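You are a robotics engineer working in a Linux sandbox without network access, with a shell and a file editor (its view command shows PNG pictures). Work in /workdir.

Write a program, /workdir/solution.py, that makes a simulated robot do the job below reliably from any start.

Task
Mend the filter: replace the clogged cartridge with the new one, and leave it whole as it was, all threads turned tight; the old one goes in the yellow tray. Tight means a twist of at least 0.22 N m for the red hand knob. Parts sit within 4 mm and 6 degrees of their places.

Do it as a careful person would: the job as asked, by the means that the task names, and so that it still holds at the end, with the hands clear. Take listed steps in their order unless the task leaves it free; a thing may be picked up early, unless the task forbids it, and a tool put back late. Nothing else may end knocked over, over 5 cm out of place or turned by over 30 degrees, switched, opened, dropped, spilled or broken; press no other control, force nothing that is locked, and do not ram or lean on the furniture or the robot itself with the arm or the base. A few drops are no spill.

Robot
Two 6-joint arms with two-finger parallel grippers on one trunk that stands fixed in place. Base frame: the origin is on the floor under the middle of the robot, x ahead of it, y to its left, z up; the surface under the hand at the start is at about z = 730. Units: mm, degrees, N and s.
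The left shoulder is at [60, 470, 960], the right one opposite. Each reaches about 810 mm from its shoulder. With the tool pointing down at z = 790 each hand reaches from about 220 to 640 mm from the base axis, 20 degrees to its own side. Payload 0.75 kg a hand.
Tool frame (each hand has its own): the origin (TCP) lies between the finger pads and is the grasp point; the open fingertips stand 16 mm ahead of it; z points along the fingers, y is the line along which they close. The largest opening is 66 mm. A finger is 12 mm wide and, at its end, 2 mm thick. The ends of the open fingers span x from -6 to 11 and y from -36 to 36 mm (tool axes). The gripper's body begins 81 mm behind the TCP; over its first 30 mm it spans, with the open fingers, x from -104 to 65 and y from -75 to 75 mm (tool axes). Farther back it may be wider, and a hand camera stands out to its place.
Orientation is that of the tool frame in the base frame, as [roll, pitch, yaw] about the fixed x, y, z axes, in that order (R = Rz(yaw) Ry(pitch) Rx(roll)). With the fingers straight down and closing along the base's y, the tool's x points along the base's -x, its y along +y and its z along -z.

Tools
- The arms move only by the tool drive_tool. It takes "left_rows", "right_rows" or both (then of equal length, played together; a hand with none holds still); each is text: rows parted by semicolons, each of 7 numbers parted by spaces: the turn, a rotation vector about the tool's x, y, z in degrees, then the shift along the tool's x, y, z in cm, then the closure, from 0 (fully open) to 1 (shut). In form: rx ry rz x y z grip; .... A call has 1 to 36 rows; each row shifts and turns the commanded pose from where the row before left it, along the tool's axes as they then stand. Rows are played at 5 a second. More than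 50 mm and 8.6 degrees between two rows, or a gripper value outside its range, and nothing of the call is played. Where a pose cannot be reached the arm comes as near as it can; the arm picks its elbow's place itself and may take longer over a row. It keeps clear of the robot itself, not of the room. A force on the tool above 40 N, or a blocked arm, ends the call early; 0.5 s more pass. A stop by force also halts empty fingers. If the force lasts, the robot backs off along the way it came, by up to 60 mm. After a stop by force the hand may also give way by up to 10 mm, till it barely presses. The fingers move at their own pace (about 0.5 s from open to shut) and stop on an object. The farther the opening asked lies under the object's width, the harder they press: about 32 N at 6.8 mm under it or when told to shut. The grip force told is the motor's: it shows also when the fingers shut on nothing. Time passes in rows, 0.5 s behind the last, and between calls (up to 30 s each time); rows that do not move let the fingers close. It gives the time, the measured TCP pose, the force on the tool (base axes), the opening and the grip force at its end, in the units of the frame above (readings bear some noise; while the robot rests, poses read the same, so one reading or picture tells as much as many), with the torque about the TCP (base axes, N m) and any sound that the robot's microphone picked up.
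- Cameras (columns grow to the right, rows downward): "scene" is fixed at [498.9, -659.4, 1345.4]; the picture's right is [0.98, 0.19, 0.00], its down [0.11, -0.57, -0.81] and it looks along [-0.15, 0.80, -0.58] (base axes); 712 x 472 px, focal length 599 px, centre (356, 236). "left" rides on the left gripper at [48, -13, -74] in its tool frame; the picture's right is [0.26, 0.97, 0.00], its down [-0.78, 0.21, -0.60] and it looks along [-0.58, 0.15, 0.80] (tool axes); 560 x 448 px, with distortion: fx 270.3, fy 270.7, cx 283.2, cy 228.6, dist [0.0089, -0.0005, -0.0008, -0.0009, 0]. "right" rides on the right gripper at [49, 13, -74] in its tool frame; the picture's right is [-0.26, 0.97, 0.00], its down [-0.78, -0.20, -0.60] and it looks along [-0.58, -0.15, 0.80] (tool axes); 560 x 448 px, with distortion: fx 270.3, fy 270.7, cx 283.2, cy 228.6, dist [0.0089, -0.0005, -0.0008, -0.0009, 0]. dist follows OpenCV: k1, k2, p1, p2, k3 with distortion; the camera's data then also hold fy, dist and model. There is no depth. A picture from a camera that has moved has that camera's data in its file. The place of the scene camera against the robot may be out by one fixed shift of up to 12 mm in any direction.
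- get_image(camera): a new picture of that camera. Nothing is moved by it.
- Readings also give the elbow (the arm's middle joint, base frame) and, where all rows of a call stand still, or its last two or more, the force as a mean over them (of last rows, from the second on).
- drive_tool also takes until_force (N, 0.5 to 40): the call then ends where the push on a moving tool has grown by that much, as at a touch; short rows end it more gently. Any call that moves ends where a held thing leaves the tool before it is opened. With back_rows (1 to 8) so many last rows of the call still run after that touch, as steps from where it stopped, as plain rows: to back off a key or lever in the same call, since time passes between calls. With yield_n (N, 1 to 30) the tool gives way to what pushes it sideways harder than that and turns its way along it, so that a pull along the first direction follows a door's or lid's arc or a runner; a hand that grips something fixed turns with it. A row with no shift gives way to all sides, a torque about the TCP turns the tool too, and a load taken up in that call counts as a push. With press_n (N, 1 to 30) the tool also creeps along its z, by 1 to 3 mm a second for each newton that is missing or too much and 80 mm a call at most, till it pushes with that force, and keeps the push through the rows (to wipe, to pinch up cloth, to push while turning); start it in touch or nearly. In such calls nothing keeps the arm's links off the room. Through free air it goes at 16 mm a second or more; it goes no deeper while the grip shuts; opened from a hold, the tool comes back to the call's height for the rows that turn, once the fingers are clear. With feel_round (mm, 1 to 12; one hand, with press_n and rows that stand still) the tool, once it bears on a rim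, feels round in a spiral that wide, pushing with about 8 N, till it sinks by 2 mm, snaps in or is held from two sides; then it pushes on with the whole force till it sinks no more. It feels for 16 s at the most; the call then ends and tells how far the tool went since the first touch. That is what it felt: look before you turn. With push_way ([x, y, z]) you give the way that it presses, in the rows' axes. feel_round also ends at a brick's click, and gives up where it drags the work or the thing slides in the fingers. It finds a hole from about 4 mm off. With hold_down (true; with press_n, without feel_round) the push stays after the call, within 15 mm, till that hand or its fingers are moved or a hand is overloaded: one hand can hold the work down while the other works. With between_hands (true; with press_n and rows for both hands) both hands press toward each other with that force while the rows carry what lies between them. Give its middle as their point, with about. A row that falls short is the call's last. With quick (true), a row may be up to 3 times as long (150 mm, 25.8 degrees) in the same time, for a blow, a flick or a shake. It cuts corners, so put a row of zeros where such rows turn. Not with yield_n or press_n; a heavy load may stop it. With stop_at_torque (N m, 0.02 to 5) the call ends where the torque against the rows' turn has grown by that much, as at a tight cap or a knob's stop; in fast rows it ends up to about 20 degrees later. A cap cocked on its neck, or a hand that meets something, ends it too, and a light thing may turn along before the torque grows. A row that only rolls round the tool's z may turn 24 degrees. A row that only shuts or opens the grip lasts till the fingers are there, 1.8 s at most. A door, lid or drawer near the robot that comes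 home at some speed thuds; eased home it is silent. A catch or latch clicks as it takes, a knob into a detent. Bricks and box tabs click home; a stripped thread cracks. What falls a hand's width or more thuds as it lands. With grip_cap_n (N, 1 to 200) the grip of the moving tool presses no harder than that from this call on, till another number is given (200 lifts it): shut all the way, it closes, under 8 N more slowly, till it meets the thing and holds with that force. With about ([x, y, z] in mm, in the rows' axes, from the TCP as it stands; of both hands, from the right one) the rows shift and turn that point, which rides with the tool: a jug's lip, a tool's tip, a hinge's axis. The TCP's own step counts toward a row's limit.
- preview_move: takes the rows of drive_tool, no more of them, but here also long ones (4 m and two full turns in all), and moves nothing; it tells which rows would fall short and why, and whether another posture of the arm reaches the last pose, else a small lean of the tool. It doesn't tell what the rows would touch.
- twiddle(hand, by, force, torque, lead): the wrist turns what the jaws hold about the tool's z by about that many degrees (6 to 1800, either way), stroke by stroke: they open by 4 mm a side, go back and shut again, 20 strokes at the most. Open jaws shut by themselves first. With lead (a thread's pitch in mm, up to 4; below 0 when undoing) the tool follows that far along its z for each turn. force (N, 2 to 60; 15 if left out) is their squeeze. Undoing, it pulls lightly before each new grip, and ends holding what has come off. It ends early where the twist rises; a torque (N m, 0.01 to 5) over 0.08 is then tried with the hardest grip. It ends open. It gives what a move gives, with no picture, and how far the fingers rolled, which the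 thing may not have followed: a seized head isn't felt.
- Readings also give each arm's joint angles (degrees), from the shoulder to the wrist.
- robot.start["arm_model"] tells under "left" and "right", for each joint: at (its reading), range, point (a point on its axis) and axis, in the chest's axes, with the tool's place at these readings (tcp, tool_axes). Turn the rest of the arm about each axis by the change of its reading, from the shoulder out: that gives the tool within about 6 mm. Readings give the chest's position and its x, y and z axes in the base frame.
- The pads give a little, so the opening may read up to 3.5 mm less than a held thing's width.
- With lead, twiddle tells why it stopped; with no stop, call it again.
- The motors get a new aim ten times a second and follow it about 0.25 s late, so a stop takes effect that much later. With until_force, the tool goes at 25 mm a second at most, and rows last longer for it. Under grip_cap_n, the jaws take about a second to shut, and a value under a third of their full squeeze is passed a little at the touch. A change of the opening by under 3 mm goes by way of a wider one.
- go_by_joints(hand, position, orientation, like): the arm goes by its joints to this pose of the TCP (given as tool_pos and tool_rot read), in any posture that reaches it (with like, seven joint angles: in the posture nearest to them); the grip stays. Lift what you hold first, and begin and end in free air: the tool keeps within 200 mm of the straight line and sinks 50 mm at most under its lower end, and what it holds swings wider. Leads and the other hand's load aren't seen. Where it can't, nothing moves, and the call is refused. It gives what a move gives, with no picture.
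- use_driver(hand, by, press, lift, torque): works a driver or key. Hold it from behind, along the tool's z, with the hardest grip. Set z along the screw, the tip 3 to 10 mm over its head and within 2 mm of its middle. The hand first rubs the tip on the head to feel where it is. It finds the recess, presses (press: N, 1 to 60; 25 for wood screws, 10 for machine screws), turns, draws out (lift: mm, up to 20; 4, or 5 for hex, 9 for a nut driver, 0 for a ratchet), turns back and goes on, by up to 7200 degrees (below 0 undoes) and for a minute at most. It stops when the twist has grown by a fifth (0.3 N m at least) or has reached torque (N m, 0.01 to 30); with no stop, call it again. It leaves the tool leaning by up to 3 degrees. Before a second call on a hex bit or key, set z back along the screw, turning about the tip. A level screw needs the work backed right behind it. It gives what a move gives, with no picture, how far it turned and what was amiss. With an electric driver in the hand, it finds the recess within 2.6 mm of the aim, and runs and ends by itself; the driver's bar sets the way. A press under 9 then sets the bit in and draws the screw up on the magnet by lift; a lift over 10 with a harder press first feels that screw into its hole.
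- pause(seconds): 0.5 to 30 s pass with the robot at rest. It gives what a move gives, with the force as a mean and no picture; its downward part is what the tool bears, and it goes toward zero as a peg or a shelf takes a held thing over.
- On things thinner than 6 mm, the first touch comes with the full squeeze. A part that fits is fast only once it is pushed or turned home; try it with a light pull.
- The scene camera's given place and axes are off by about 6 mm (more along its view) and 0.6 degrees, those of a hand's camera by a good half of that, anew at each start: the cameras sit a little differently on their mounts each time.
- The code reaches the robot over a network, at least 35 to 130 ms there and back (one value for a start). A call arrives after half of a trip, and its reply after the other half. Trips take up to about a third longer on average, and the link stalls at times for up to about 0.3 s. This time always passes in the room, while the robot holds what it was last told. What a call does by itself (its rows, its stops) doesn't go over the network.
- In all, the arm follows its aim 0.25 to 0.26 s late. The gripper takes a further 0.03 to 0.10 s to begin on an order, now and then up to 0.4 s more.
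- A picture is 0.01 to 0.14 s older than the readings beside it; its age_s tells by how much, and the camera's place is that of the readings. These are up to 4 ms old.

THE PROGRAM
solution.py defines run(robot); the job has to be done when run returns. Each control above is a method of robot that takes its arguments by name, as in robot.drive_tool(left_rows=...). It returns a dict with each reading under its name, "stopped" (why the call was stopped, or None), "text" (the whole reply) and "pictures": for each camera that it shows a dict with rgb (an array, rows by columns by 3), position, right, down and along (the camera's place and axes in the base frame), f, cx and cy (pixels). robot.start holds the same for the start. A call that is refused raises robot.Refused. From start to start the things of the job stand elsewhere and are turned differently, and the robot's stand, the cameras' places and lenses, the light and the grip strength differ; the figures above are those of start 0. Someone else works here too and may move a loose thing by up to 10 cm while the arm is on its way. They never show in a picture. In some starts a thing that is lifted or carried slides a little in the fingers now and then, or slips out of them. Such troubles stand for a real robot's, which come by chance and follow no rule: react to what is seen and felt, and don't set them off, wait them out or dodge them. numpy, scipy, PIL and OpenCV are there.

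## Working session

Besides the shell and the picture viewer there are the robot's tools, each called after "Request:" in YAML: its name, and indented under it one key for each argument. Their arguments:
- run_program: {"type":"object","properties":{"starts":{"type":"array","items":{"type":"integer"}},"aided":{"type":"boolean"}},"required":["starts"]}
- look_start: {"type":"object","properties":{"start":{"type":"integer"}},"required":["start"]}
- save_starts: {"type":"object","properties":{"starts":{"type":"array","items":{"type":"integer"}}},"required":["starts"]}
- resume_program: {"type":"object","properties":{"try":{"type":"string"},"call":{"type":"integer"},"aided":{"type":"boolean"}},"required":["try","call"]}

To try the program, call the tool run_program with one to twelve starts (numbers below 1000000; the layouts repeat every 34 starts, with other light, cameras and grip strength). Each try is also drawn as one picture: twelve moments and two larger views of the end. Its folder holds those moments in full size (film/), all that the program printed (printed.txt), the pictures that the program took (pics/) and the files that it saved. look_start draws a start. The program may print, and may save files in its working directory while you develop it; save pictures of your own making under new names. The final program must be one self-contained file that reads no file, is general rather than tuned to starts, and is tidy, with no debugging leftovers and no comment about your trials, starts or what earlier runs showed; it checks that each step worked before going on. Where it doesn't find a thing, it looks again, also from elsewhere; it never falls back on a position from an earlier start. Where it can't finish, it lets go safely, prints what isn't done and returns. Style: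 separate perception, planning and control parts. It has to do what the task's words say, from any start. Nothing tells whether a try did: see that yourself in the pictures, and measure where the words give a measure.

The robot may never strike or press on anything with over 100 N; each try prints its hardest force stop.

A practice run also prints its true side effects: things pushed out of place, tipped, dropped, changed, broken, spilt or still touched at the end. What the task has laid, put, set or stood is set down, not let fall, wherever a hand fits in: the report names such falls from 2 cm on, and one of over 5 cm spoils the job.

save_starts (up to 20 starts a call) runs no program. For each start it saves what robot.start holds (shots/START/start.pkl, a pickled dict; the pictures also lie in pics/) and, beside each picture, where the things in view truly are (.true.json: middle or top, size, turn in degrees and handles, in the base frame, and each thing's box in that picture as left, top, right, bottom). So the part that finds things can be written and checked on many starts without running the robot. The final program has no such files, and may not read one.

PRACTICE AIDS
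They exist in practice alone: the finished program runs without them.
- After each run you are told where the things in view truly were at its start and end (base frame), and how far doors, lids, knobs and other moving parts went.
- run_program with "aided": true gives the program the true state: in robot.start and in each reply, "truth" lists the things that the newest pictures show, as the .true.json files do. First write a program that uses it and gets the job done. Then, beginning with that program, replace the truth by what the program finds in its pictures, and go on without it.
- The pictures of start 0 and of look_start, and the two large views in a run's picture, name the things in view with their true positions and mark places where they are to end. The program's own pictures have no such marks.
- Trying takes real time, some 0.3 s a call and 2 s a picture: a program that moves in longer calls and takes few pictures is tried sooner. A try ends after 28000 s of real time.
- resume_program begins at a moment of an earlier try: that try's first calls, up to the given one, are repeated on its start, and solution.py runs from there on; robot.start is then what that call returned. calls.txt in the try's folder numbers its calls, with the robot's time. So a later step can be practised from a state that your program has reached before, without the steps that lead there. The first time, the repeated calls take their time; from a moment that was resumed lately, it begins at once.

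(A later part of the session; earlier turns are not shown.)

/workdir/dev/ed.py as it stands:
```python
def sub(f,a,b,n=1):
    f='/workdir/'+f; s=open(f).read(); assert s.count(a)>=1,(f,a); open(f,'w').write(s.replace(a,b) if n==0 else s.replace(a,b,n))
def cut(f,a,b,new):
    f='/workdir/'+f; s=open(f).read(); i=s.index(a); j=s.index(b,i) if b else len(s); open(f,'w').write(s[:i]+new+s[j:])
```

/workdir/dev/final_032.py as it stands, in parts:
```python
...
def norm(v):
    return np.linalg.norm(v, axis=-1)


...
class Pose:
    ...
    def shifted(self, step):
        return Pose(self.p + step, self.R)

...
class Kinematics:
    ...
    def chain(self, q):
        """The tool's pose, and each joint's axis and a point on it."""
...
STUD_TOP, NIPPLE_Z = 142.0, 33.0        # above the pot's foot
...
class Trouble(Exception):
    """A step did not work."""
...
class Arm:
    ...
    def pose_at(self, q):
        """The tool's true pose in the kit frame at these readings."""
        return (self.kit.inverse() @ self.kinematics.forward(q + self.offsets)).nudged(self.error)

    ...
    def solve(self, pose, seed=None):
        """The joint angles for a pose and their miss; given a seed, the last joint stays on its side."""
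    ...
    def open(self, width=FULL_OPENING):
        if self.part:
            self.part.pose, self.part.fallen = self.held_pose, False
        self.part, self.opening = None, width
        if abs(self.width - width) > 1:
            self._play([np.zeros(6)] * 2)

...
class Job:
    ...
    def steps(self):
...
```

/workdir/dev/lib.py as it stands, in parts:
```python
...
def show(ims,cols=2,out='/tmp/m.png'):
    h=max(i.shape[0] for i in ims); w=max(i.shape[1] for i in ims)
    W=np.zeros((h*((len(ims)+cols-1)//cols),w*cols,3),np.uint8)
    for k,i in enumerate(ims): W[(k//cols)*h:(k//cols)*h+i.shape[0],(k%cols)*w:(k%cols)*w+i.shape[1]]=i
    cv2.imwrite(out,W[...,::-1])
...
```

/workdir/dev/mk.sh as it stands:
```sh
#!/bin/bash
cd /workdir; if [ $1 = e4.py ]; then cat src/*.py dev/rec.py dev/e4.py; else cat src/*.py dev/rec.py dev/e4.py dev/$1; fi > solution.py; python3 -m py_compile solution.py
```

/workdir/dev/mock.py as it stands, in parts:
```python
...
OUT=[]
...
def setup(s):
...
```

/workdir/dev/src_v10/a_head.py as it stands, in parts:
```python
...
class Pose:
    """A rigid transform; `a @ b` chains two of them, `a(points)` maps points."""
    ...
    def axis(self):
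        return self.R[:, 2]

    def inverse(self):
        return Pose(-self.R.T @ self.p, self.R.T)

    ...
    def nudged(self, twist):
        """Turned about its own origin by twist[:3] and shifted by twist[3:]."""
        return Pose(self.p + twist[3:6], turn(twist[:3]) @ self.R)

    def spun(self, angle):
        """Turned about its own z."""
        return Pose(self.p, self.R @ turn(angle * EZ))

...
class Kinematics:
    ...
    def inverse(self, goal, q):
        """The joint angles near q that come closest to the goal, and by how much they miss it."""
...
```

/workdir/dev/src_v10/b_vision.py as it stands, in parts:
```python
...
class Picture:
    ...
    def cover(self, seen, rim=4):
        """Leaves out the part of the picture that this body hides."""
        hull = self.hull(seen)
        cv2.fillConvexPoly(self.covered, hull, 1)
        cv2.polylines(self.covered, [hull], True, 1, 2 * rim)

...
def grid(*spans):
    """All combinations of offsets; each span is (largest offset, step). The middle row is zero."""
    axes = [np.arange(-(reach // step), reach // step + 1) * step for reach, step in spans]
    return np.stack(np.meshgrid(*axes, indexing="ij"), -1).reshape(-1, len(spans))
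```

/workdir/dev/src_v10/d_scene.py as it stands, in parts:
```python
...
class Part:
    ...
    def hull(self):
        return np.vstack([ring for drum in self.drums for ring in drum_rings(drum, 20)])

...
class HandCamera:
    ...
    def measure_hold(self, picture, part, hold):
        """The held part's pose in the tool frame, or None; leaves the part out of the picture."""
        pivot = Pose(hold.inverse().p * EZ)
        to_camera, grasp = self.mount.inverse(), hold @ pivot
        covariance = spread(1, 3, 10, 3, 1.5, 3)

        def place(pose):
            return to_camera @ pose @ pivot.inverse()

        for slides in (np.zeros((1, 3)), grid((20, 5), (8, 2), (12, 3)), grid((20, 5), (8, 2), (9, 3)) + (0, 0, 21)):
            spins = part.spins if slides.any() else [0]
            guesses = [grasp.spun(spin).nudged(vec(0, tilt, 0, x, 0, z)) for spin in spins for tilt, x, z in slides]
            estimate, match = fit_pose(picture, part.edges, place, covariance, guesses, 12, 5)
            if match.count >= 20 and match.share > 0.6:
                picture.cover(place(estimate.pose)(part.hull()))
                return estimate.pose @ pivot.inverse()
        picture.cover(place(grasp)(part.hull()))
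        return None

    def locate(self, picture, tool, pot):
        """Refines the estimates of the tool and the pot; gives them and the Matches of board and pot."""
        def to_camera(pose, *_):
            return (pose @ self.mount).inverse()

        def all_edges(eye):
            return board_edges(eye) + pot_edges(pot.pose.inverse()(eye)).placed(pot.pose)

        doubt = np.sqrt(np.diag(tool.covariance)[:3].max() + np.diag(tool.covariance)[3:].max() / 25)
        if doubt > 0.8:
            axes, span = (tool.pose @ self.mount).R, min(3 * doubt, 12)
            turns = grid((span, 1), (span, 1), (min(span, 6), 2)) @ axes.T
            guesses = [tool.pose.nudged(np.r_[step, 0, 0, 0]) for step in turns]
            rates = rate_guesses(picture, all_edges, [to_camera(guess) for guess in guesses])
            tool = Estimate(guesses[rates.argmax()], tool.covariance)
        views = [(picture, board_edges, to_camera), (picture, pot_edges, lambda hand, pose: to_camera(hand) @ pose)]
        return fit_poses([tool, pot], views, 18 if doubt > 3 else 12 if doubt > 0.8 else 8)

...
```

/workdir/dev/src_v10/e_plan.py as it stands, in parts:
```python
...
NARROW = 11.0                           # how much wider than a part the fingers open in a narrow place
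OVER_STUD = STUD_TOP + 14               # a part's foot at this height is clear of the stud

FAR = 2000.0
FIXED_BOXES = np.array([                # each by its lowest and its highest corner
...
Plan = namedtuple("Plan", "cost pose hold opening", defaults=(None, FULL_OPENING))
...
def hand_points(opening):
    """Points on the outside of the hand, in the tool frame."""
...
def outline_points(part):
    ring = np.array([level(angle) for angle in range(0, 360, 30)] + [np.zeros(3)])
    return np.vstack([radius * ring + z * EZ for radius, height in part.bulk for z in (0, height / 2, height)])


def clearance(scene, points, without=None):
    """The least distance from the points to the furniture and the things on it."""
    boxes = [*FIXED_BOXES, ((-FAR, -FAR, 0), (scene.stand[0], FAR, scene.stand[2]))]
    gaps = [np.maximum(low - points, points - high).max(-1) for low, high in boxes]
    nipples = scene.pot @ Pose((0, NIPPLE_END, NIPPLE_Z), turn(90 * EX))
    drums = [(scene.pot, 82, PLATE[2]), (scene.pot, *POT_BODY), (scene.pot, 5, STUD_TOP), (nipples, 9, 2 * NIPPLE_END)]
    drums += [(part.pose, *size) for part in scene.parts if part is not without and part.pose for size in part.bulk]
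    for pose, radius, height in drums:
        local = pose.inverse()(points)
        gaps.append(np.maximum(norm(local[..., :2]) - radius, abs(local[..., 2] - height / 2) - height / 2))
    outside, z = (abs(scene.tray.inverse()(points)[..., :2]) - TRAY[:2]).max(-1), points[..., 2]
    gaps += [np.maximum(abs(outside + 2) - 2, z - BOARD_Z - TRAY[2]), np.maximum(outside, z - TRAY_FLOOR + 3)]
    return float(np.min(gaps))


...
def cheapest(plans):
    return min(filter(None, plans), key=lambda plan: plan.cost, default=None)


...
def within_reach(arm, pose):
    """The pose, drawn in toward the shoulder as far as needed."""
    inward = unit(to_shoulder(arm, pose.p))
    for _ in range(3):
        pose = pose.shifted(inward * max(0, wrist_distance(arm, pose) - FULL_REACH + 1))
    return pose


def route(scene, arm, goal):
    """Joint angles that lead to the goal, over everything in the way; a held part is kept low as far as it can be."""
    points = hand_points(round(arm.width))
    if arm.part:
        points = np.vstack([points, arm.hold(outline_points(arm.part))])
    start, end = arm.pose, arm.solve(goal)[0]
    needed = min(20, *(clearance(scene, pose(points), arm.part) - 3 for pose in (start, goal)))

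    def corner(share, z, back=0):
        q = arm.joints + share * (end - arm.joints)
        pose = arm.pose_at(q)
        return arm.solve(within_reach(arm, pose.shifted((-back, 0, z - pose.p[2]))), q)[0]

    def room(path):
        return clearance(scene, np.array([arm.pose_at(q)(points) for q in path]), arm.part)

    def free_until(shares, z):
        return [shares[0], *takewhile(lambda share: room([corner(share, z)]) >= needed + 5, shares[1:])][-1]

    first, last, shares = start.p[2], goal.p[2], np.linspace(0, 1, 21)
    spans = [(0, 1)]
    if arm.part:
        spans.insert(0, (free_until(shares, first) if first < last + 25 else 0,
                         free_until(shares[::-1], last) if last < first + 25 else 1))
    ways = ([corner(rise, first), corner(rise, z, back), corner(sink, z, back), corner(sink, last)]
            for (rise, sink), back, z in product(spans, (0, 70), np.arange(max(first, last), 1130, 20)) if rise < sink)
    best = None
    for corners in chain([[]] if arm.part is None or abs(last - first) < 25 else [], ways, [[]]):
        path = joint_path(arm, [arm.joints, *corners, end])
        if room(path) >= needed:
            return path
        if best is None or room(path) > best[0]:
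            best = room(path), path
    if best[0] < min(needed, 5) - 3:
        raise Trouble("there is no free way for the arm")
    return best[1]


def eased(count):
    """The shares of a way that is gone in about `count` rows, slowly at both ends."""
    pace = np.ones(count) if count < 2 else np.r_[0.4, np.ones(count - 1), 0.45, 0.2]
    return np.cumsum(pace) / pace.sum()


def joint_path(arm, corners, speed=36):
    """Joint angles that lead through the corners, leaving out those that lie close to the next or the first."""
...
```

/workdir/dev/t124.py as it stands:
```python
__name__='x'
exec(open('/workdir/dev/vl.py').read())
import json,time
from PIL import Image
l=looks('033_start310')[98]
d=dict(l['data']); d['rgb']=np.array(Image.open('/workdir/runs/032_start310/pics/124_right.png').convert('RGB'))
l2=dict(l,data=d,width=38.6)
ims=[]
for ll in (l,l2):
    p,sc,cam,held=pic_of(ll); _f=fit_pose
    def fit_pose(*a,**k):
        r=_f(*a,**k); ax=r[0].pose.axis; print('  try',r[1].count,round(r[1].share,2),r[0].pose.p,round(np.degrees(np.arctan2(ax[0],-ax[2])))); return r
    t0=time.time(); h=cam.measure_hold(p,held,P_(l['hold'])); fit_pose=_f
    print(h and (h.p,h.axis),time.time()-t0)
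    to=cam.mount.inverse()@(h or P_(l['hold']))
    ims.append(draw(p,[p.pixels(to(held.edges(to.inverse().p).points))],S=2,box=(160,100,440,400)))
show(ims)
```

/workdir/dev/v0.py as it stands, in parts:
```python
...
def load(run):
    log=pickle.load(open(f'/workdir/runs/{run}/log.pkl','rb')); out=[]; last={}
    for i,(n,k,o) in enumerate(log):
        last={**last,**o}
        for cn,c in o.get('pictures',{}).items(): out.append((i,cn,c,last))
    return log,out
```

```bash
cd /workdir && cp dev/final_032.py solution.py && python3 dev/mock.py > /tmp/mock_old.txt 2>&1; python3 - <<'E'
exec(open('/workdir/dev/ed.py').read())
f='src/e_plan.py'
sub(f,'''OVER_STUD = STUD_TOP + 14               # a part's foot at this height is clear of the stud
''','''OVER_STUD = STUD_TOP + 14               # a part's foot at this height is clear of the stud
MARGIN = 25.0                           # kept from everything on the way from one place to another
''')
sub(f,'''def clearance(scene, points, without=None):
    """The least distance from the points to the furniture and the things on it."""
''','''def clearances(scene, points, without=None):
    """The least distance from a set of points, or from each of several, to each piece of furniture and each thing."""
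''')
sub(f,'''    return float(np.min(gaps))
''','''    return np.min(gaps, axis=-1)


def clearance(scene, points, without=None):
    return float(clearances(scene, points, without).min())
''')
cut(f,'def route(','def eased(','''def route(scene, arm, goal):
    """Joint angles that lead to the goal, over everything in the way; a held part is kept low as far as it can be.

    The margin from a thing is less only next to an end of the way that is itself close to that thing.
    """
    points = hand_points(round(arm.width))
    if arm.part:
        points = np.vstack([points, arm.hold(outline_points(arm.part))])
    start, end = arm.pose, arm.solve(goal)[0]
    ends = [(pose.p, clearances(scene, pose(points), arm.part)[:, None] - 3) for pose in (start, goal)]

    def corner(share, z, back=0):
        q = arm.joints + share * (end - arm.joints)
        pose = arm.pose_at(q)
        return arm.solve(within_reach(arm, pose.shifted((-back, 0, z - pose.p[2]))), q)[0]

    def room(path):
        """By how much a path keeps its margins, and how close it comes to anything."""
        poses = [arm.pose_at(q) for q in path]
        gaps = clearances(scene, np.array([pose(points) for pose in poses]), arm.part)
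        places = np.array([pose.p for pose in poses])
        needed = np.minimum(*(gap + 0.3 * norm((places - place)[:, :2]) for place, gap in ends))
        return (gaps - np.minimum(needed, MARGIN)).min(), gaps.min()

    def free_until(shares, z):
        return [shares[0], *takewhile(lambda share: room([corner(share, z)])[0] >= 2, shares[1:])][-1]

    first, last, shares = start.p[2], goal.p[2], np.linspace(0, 1, 21)
    spans = [(0, 1)]
    if arm.part:
        spans.insert(0, (free_until(shares, first) if first < last + 25 else 0,
                         free_until(shares[::-1], last) if last < first + 25 else 1))
    ways = ([corner(rise, first), corner(rise, z, back), corner(sink, z, back), corner(sink, last)]
            for (rise, sink), back, z in product(spans, (0, 70), np.arange(max(first, last), 1130, 12)) if rise < sink)
    tried = []
    for corners in chain([[]] if arm.part is None or abs(last - first) < 25 else [], ways, [[]]):
        tried.append((*room(joint_path(arm, [arm.joints, *corners, end], 15)), corners))
        if tried[-1][0] >= 0:
            break
    passable = [way for way in tried if way[1] >= min(5, *(gap.min() for _, gap in ends)) - 3]
    if not passable:
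        raise Trouble("there is no free way for the arm")
    return joint_path(arm, [arm.joints, *max(passable, key=lambda way: way[0])[2], end])


''')
E
cat > dev/mock2.py <<'E'
import sys; A=sys.argv[1:]; __name__='x'
exec(open('/workdir/dev/mock.py').read())
_r=route; LOG=[]
def route(scene,arm,goal):
    t0=time.time(); path=_r(scene,arm,goal); dt=time.time()-t0
    pts=hand_points(round(arm.width))
    if arm.part: pts=np.vstack([pts,arm.hold(outline_points(arm.part))])
    Q=[a+(b-a)*s for a,b in zip([arm.joints,*path],path) for s in (.25,.5,.75,1)]
    P=[arm.pose_at(q) for q in Q]; pl=np.array([p.p for p in P])
    g=np.array([clearance(scene,p(pts),arm.part) for p in P])
    d=np.minimum(norm((pl-arm.pose.p)[:,:2]),norm((pl-goal.p)[:,:2]))
    far=g[d>35].min() if (d>35).any() else 99
    LOG.append((arm.side[0],arm.part.name[:3] if arm.part else '-',g.min(),far,pl[:,2].max()-max(arm.pose.p[2],goal.p[2]),dt,len(path))); return path
for s in [int(a) for a in A] or range(34):
    j,P=setup(s); OUT.clear(); LOG.clear(); t0=time.time()
    try:
        for name,step in j.steps()[1:]: step()
    except Trouble as e: print(f'!!! {name}: {e}')
    print(s,'rows',sum(getattr(a,'rows',0) for a in j.arms),'t%.1f'%sum(l[5] for l in LOG),*[f"{l[0]}{l[1]}:{l[2]:.0f}/{l[3]:.0f}+{l[4]:.0f}"+(f"({l[5]:.1f}s)" if l[5]>.5 else '') for l in LOG if l[3]<20 or l[5]>.5 or (l[1]!='-' and l[4]>40) or A],flush=True)
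E
python3 dev/mock2.py; sed 's/.*rows//' /tmp/mock_old.txt | tr '\n' ' '
```

```text
0 rows 845 t0.5
1 rows 1061 t1.2 rnew:13/48+180(0.7s)
2 rows 904 t0.5 rnew:26/27+48
3 rows 905 t0.5 rnew:26/27+48
4 rows 1118 t0.6 lold:23/34+51
5 rows 909 t0.5 rnew:26/27+48
6 rows 857 t0.4
7 rows 972 t0.6 rnew:7/30+48
8 rows 1011 t0.6
9 rows 853 t0.5 lold:12/35+52
10 rows 964 t0.6
11 rows 876 t0.7
12 rows 835 t0.5 lold:12/35+52
13 rows 807 t0.4
14 rows 905 t0.5 rnew:25/28+48
15 rows 857 t0.4
16 rows 888 t0.5 rnew:26/28+48
17 rows 870 t0.5 lold:13/35+52
18 rows 854 t0.5
19 rows 904 t0.5 rnew:25/27+48
20 rows 855 t0.5
21 rows 813 t0.4
22 rows 853 t0.4
23 rows 884 t0.5 rnew:25/27+48
24 rows 891 t0.4
25 rows 860 t0.5
26 rows 834 t0.4 lold:12/35+52
27 rows 818 t0.4
28 rows 837 t0.4
29 rows 908 t0.5 rnew:26/27+48
30 rows 893 t0.5 rnew:24/25+48
31 rows 814 t0.4
32 rows 790 t0.4
33 rows 791 t0.4
 840  1043  890  891  1095  896  827  954  986  849  931  843  828  786  894  835  869  853  841  883  843  794  833  866  877  835  827  798  808  894  875  797  769  770 
```

```bash
cd /workdir && cat > /tmp/p.py <<'E'
import sys; sys.argv=['x','1']
src=open('/workdir/dev/mock2.py').read()
src=src.replace("_r=route;","exec(open('/workdir/src/e_plan.py').read().replace('    passable = [','    len(tried)>12 and print([(round(a,1),round(b)) for a,b,_ in tried],start.p,goal.p,[g.ravel().round() for _,g in ends])\\n    passable = ['))\n_r=route;")
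exec(src)
E
python3 /tmp/p.py | sed 's/np.float64//g' | cut -c1-2500
```

```text
[((-11.0), 11), ((-3.8), 11), ((-2.1), 11), ((-2.1), 11), ((-2.1), 11), ((-2.1), 10), ((-2.1), 10), ((-2.1), 9), ((-2.1), 9), ((-2.7), 8), ((-3.9), 7), ((-5.5), 6), ((-7.3), 4), ((-9.6), 3), ((-11.4), 1), ((-10.2), 2), ((-9.0), 3), ((-8.0), 4), ((-7.0), 5), ((-6.2), 5), ((-5.4), 6), ((-4.7), 6), ((-4.1), 7), ((-3.5), 7), ((-3.0), 8), ((-2.6), 8), ((-2.2), 8), ((-27.0), -2), ((-27.0), -2), ((-22.0), 3), ((-14.0), 11), ((-9.5), 15), ((-7.5), 15), ((-5.8), 15), ((-5.8), 15), ((-4.4), 14), ((-3.2), 14), ((-3.1), 14), ((-2.1), 14), ((-1.2), 13), ((-0.4), 13), ((-0.2), 13), ((0.5), 13)] [144.31 -83.73 785.7 ] [  24.84 -174.26  812.31] [array([  9.,  29.,  23., 510., 523., 296.,  48.,  26.,  59.,  65.,  37.,  27.,  35.,  34.,  44.,  44., 190., 190.]), array([ 82.,  55.,  43., 612., 410., 230.,  44.,  65., 108.,  43.,  86.,  66.,  73.,  83.,  93.,  93., 292., 292.])]
1 rows 1061 t1.3 l-:91/91+2 r-:12/22+-2 rnew:13/48+180(0.7s) r-:24/99+48 rnew:17/26+36 r-:14/32+21 rkno:17/32+23 r-:15/32+29 rhoo:17/27+14 r-:15/27+49 rold:17/26+12 r-:15/26+0 l-:15/41+0 lold:29/30+12 l-:16/25+-0 r-:15/50+-2 rnew:14/32+19 r-:15/26+49 rhoo:14/27+14 r-:15/30+29 rkno:14/30+17 r-:19/68+0
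```

```bash
cd /workdir && python3 - <<'E'
exec(open('/workdir/dev/ed.py').read())
f='src/e_plan.py'
sub(f,'''        """By how much a path keeps its margins, and how close it comes to anything."""
''','')
sub(f,'''        return (gaps - np.minimum(needed, MARGIN)).min(), gaps.min()
''','''        return Room((gaps - np.minimum(needed, MARGIN)).min(), gaps.min(), places[:, 2].max())
''')
sub(f,'room([corner(share, z)])[0] >= 2','room([corner(share, z)]).spare >= 2')
cut(f,'    tried = []\n','def eased(','''    least, makeshifts = min(5, *(gap.min() for _, gap in ends)) - 3, []
    for corners in chain([[]] if arm.part is None or abs(last - first) < 25 else [], ways, [[]]):
        corners = [arm.joints, *corners, end]
        spare, gap, top = room(joint_path(arm, corners, 15))
        if gap >= least:
            makeshifts.append(Plan(max(0, -spare) + 0.03 * top, corners))
        if spare >= 0:
            break
    if not makeshifts:
        raise Trouble("there is no free way for the arm")
    return joint_path(arm, cheapest(makeshifts).pose)


''')
sub(f,'''        if gap >= least:
            makeshifts.append(Plan(max(0, -spare) + 0.03 * top, corners))
''','''        if gap >= least:
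            passable.append((max(0, -spare) + 0.03 * top, corners))
''')
sub(f,'least, makeshifts =','least, passable =')
sub(f,'if not makeshifts','if not passable')
sub(f,'cheapest(makeshifts).pose','min(passable, key=lambda way: way[0])[1]')
sub(f,'''        return Room((gaps - np.minimum(needed, MARGIN)).min(), gaps.min(), places[:, 2].max())
''','''        return (gaps - np.minimum(needed, MARGIN)).min(), gaps.min(), places[:, 2].max()
''')
sub(f,'room([corner(share, z)]).spare >= 2','room([corner(share, z)])[0] >= 2')
sub(f,'''    def room(path):
''','''    def room(path):
        """By how much a path keeps its margins, how close it comes to anything, and how high it goes."""
''')
E
python3 dev/mock2.py 1 7 9 0; python3 dev/mock2.py | grep -c '!!!'; python3 dev/rg.py "hood new old knob" 2>&1 | grep -A1 held
```

```text
1 rows 1049 t1.3 l-:91/91+2 r-:12/22+-2 rnew:11/21+24(0.7s) r-:24/99+48 rnew:17/26+36 r-:14/32+21 rkno:17/32+23 r-:15/32+29 rhoo:17/27+14 r-:15/27+49 rold:17/26+12 r-:15/26+0 l-:15/41+0 lold:29/30+12 l-:16/25+-0 r-:15/50+-2 rnew:14/32+19 r-:15/26+49 rhoo:14/27+14 r-:15/30+29 rkno:14/30+17 r-:19/68+0
7 rows 972 t0.6 l-:99/101+2 r-:26/84+-0 rnew:7/30+48 r-:29/34+48 rnew:27/27+36 r-:14/49+-0 l-:15/37+10 lkno:17/27+14 l-:15/27+24 lhoo:16/33+20 l-:15/31+17 lold:17/30+21 l-:15/29+72 lnew:14/28+14 l-:15/30+17 lhoo:14/33+20 l-:15/26+24 lkno:14/28+14 l-:19/76+0
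9 rows 853 t0.5 l-:94/94+10 r-:14/61+-1 rkno:17/27+16 r-:15/35+33 rhoo:17/30+17 r-:15/29+51 rold:11/26+12 r-:15/33+-0 l-:15/27+-0 lold:12/35+52 l-:16/51+-0 r-:15/40+-1 rnew:14/34+22 r-:15/28+51 rhoo:14/30+17 r-:15/31+31 rkno:14/29+16 r-:19/67+0
0 rows 845 t0.5 l-:81/81+29 r-:15/63+-1 rkno:17/28+17 r-:15/34+31 rhoo:17/31+19 r-:15/30+53 rold:17/26+12 r-:15/26+0 l-:15/41+0 lold:29/30+12 l-:16/25+-0 r-:15/57+-0 rnew:14/26+12 r-:15/29+53 rhoo:14/31+19 r-:15/30+31 rkno:14/28+15 r-:19/68+0
0
hood held up 37 mean [-0.5  0.  -0.3  0.3] sd [0.5 0.7 0.6 0.5] max [1. 2. 2. 1.]
    low 0.88/45@18:144 0.90/45@30:124 0.94/46@26:127 0.94/47@144:191 0.94/47@61:185 | false
--
knob held other 2 mean [-0.3  0.  -0.9  0.1] sd [0.  0.4 0.  0.2] max [0. 0. 1. 0.]
    low 0.86/95@163:92 1.00/94@152:177 | false
knob held up 40 mean [-0.7  0.1  0.1 -0.4] sd [0.6 0.6 0.6 1.5] max [2. 1. 2. 7.]
    low 0.76/38@42:88 0.77/37@42:99 0.80/39@123:56 0.81/38@105:69 0.81/39@152:63 | false
```

```bash
cd /workdir && python3 - <<'E'
exec(open('/workdir/dev/ed.py').read())
f='src/d_scene.py'
cut(f,'''        for slides in (np.zeros((1, 3))''','''    def locate(self, picture, tool, pot)''','''        near, best = grid((20, 5), (8, 2), (12, 3)), (0.5, None)
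        shifts = [(0, 0, 0), (0, 0, 24), *((swing, 0, 0) for swing in (35, -35, 65, -65))]
        for slides in [np.zeros((1, 3)), *(near + shift for shift in shifts)]:
            spins = part.spins if slides.any() else [0]
            guesses = [grasp.spun(spin).nudged(vec(0, tilt, 0, x, 0, z)) for spin in spins for tilt, x, z in slides]
            estimate, match = fit_pose(picture, part.edges, place, covariance, guesses, 12, 5)
            if match.count >= 20 and match.share > best[0] + 0.1:
                best = match.share, estimate.pose
            if best[0] > 0.75:
                break
        picture.cover(place(best[1] or grasp)(part.hull()))
        return best[1] and best[1] @ pivot.inverse()

''')
s=open('dev/t124.py').read()
s=s[:s.index('d=dict(')]+'''
ims=[]; import glob
for f in ['/workdir/runs/032_start310/pics/124_right.png']+sorted(glob.glob('/workdir/runs/03[57]_start310/pics/*_right.png')):
    if f.endswith('000_right.png'): continue
    print(f)
    d=dict(l['data']); d['rgb']=np.array(Image.open(f).convert('RGB')); ll=dict(l,data=d,width=38.6)
'''+s[s.index('    p,sc,cam,held'):].replace('show(ims)','show(ims[:1]+ims[-1:])')
open('dev/t124.py','w').write(s)
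E
ls runs/03[57]_start310/pics/*_right.png | wc -l; ls runs/03[57]_start310/pics/*_right.png | tail -4; python3 dev/t124.py | tail -30
```

```text
2
runs/035_start310/pics/125_right.png
runs/037_start310/pics/125_right.png
/workdir/runs/032_start310/pics/124_right.png
  try 29 0.62 [-0.12  0.57 -1.3 ] 17
  try 33 0.69 [ 0.    0.95 -1.14] 19
  try 29 0.6 [-0.45  1.04  0.28] 21
  try 24 0.51 [-4.23  1.28 -4.66] -9
  try 33 0.62 [ 1.21  1.23 -0.46] 49
  try 33 0.53 [-9.92 -1.35 11.12] -35
  try 36 0.71 [4.   1.25 3.47] 72
(array([-22.33,   2.39,  69.33]), array([ 0.3 , -0.02, -0.95])) 0.24504685401916504
/workdir/runs/035_start310/pics/125_right.png
  try 29 0.59 [-1.23 -0.38  1.41] 17
  try 32 0.64 [-1.19 -0.27  1.68] 18
  try 34 0.69 [-1.25 -0.01  2.25] 20
  try 25 0.45 [-6.25 -1.91  1.42] -6
  try 36 0.68 [1.09 0.73 1.66] 54
  try 25 0.47 [-8.15  0.17  5.44] -31
  try 42 0.82 [2.67 0.08 5.36] 69
(array([-66.19,  -4.82,  32.2 ]), array([ 0.93,  0.07, -0.36])) 0.25890326499938965
/workdir/runs/037_start310/pics/125_right.png
  try 35 0.73 [-0.51 -0.13 -1.11] 16
  try 40 0.85 [-0.22  0.26 -0.6 ] 20
(array([-25.79,   7.24,  68.56]), array([ 0.35, -0.09, -0.93])) 0.05320262908935547
```

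View /tmp/m.png

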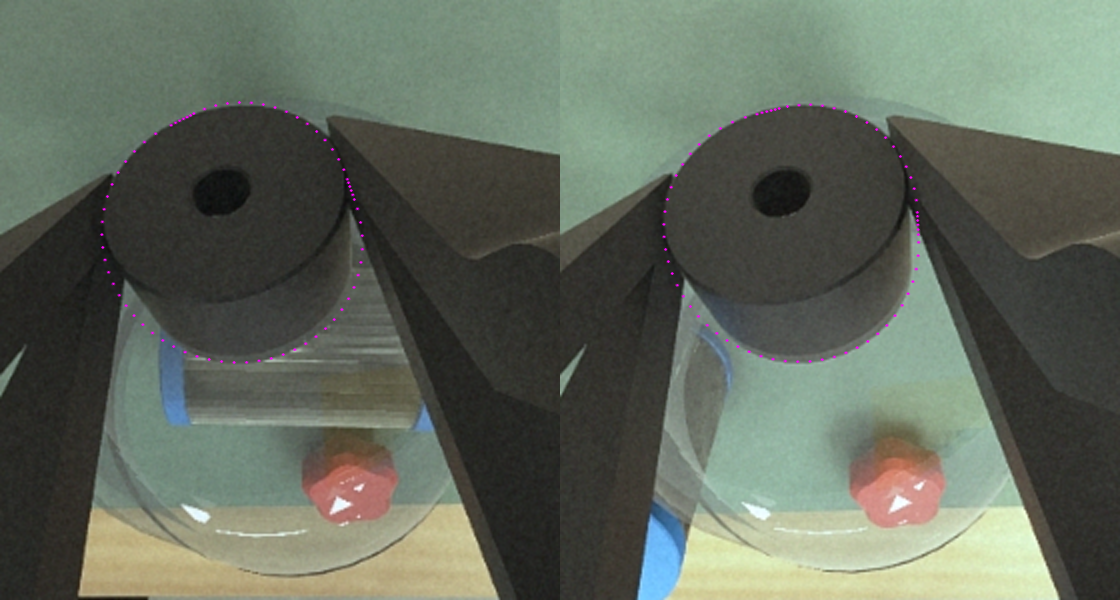

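```bash
cd /workdir && cp dev/src_v10/d_scene.py src/d_scene.py && python3 - <<'E'
import glob,pickle,numpy as np,collections
exec(open('/workdir/dev/lib.py').read())
G={'hood':76,'knob':20,'old cartridge':71,'new cartridge':71}
S=collections.defaultdict(list); short=collections.defaultdict(list)
for f in sorted(glob.glob('runs/0[12]*/log.pkl')):
    run=f.split('/')[1]
    if run[:3] not in('014','015','016','017','018','024','025','026','029'): continue
    slim,looks=pickle.load(open(f,'rb')); prev=None
    for l in looks:
        if l['part'] and l['hold']:
            h=Pose(l['hold']['p'],l['hold']['R']); lean=np.degrees(np.arctan2(h.axis[0],-h.axis[2]))
            if abs(lean)<25 and (prev is None or prev!=l['part']): S[l['part']].append((h.inverse().p[2]-G[l['part']],run,l['n']))
        prev=l['part']
for k,v in S.items():
    a=np.array([x[0] for x in v]); print(k,len(a),'sd %.1f'%a.std(),[f"{d:.0f}@{r[:3]}_{r[9:]}:{n}" for d,r,n in sorted(v)[::-1][:7]])
E
grep -h -A1 "== lift_off" runs/029_start*/trace.txt | grep -o "held\[[^]]*\]" | tr -d 'held[]' | awk '$3>860{printf "%.0f ",$3-884}'
```

```text
knob 82 sd 1.8 ['11@016_17:54', '3@029_259:57', '3@014_4:74', '3@015_3:53', '2@015_1:87', '2@015_9:63', '2@015_32:52']
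hood 83 sd 1.1 ['2@015_9:141', '2@015_16:135', '2@014_2:244', '2@015_8:141', '2@015_33:66', '2@029_240:69', '2@016_11:120']
old cartridge 60 sd 1.6 ['7@015_32:76', '4@016_18:97', '3@026_44:179', '2@016_43:106', '2@029_247:93', '2@015_3:81', '2@016_17:78']
new cartridge 58 sd 1.4 ['3@029_247:121', '3@014_2:193', '3@014_0:175', '3@014_21:110', '2@016_5:110', '2@016_23:124', '1@029_265:110']
8 2 8 11 4 10 11 7 8 11 8 6 14 10 8 16 11 13 9 10 9 12 7 6 13 10 16 15 10 10 16 7 5 12 14 12 
```

```bash
cd /workdir && sed -i 's/gap + 0.3 \* norm((places/gap + 0.5 * norm((places/' src/e_plan.py && python3 dev/mock2.py 1 7 9 0 8 | cut -c1-330; python3 dev/mock2.py | awk '{printf "%s | ", $0} END{print ""}' | sed 's/rows //g'
```

```text
1 rows 1059 t1.1 l-:91/91+2 r-:12/22+-2 rnew:13/38+156(0.6s) r-:24/99+48 rnew:17/26+36 r-:14/32+21 rkno:17/32+23 r-:15/32+29 rhoo:17/27+14 r-:15/27+49 rold:17/26+12 r-:15/26+0 l-:15/41+0 lold:29/30+12 l-:16/25+-0 r-:15/50+-2 rnew:14/32+19 r-:15/26+49 rhoo:14/27+14 r-:15/30+29 rkno:14/30+17 r-:19/68+0
7 rows 972 t0.5 l-:99/101+2 r-:26/84+-0 rnew:7/30+48 r-:29/34+48 rnew:27/27+36 r-:14/49+-0 l-:15/37+10 lkno:17/27+14 l-:15/27+24 lhoo:16/33+20 l-:15/31+17 lold:17/30+21 l-:15/29+72 lnew:14/28+14 l-:15/30+17 lhoo:14/33+20 l-:15/26+24 lkno:14/28+14 l-:19/76+0
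9 rows 853 t0.6 l-:94/94+10 r-:14/61+-1 rkno:17/27+16 r-:15/35+33 rhoo:17/30+17 r-:15/29+51 rold:11/26+12 r-:15/33+-0 l-:15/27+-0 lold:12/35+52 l-:16/51+-0 r-:15/40+-1 rnew:14/34+22 r-:15/28+51 rhoo:14/30+17 r-:15/31+31 rkno:14/29+16 r-:19/67+0
0 rows 845 t0.4 l-:81/81+29 r-:15/63+-1 rkno:17/28+17 r-:15/34+31 rhoo:17/31+19 r-:15/30+53 rold:17/26+12 r-:15/26+0 l-:15/41+0 lold:29/30+12 l-:16/25+-0 r-:15/57+-0 rnew:14/26+12 r-:15/29+53 rhoo:14/31+19 r-:15/30+31 rkno:14/28+15 r-:19/68+0
8 rows 1011 t0.5 l-:105/112+10 r-:27/38+-1 rnew:9/32+24 r-:27/99+48 rnew:26/27+3 r-:13/28+-0 l-:14/44+20 lkno:17/28+15 l-:15/31+24 lhoo:16/35+22 l-:15/32+55 lold:17/31+22 l-:15/25+66 lnew:14/26+12 l-:15/31+55 lhoo:14/35+22 l-:15/29+24 lkno:14/27+14 l-:19/86+0
0 845 t0.4 | 1 1059 t1.0 rnew:13/38+156(0.6s) | 2 904 t0.4 rnew:26/27+48 | 3 905 t0.4 rnew:26/27+48 | 4 1112 t0.6 | 5 909 t0.4 rnew:26/27+48 | 6 858 t0.4 | 7 972 t0.5 rnew:7/30+48 | 8 1011 t0.5 | 9 853 t0.6 lold:12/35+52 | 10 964 t0.5 | 11 876 t0.6 | 12 835 t0.5 lold:12/35+52 | 13 807 t0.3 | 14 905 t0.4 rnew:25/28+48 | 15 857 t0.4 | 16 888 t0.4 rnew:26/28+48 | 17 875 t0.7 lold:13/35+52 | 18 854 t0.4 | 19 904 t0.4 rnew:25/27+48 | 20 855 t0.4 | 21 813 t0.3 | 22 853 t0.4 | 23 884 t0.6 rnew:25/27+48 | 24 891 t0.3 | 25 860 t0.4 | 26 834 t0.6 lold:12/35+52 | 27 818 t0.3 | 28 837 t0.3 | 29 908 t0.4 rnew:26/27+48 | 30 893 t0.4 rnew:24/25+48 | 31 814 t0.3 | 32 790 t0.4 | 33 791 t0.4 | 
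```

```bash
cd /workdir && sed -i 's/max(0, -spare) + 0.03 \* top/max(0, -spare) + 0.1 * top/' src/e_plan.py && python3 dev/mock2.py 1 | cut -c1-130; python3 dev/mock2.py | awk '{printf "%s | ", $0} END{print ""}' | sed 's/rows //g; s/ t0\.[0-9]//g'; sed -n '/^def route/,/^def eased/p' src/e_plan.py | tail -22; dev/mk.sh e4.py
```

```text
1 rows 1049 t1.1 l-:91/91+2 r-:12/22+-2 rnew:11/21+12(0.6s) r-:24/99+36 rnew:17/26+36 r-:14/32+21 rkno:17/32+23 r-:15/32+29 rhoo:1
0 845 | 1 1049 t1.1 rnew:11/21+12(0.6s) | 2 903 rnew:26/27+48 | 3 904 rnew:26/27+48 | 4 1112 | 5 908 rnew:26/27+48 | 6 858 | 7 972 rnew:7/30+48 | 8 1011 | 9 853 lold:12/35+52 | 10 964 | 11 871 | 12 835 lold:12/35+52 | 13 807 | 14 904 rnew:25/28+48 | 15 857 | 16 888 rnew:26/28+48 | 17 875 lold:13/35+52 | 18 854 | 19 897 | 20 855 | 21 807 | 22 853 | 23 884 rnew:25/27+48 | 24 890 | 25 860 | 26 834 lold:12/35+52 | 27 818 | 28 837 | 29 907 rnew:26/27+48 | 30 893 rnew:24/25+48 | 31 814 | 32 790 | 33 791 | 

    first, last, shares = start.p[2], goal.p[2], np.linspace(0, 1, 21)
    spans = [(0, 1)]
    if arm.part:
        spans.insert(0, (free_until(shares, first) if first < last + 25 else 0,
                         free_until(shares[::-1], last) if last < first + 25 else 1))
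    ways = ([corner(rise, first), corner(rise, z, back), corner(sink, z, back), corner(sink, last)]
            for (rise, sink), back, z in product(spans, (0, 70), np.arange(max(first, last), 1130, 12)) if rise < sink)
    least, passable = min(5, *(gap.min() for _, gap in ends)) - 3, []
    for corners in chain([[]] if arm.part is None or abs(last - first) < 25 else [], ways, [[]]):
        corners = [arm.joints, *corners, end]
        spare, gap, top = room(joint_path(arm, corners, 15))
        if gap >= least:
            passable.append((max(0, -spare) + 0.1 * top, corners))
        if spare >= 0:
            break
    if not passable:
        raise Trouble("there is no free way for the arm")
    return joint_path(arm, min(passable, key=lambda way: way[0])[1])


def eased(count):
```

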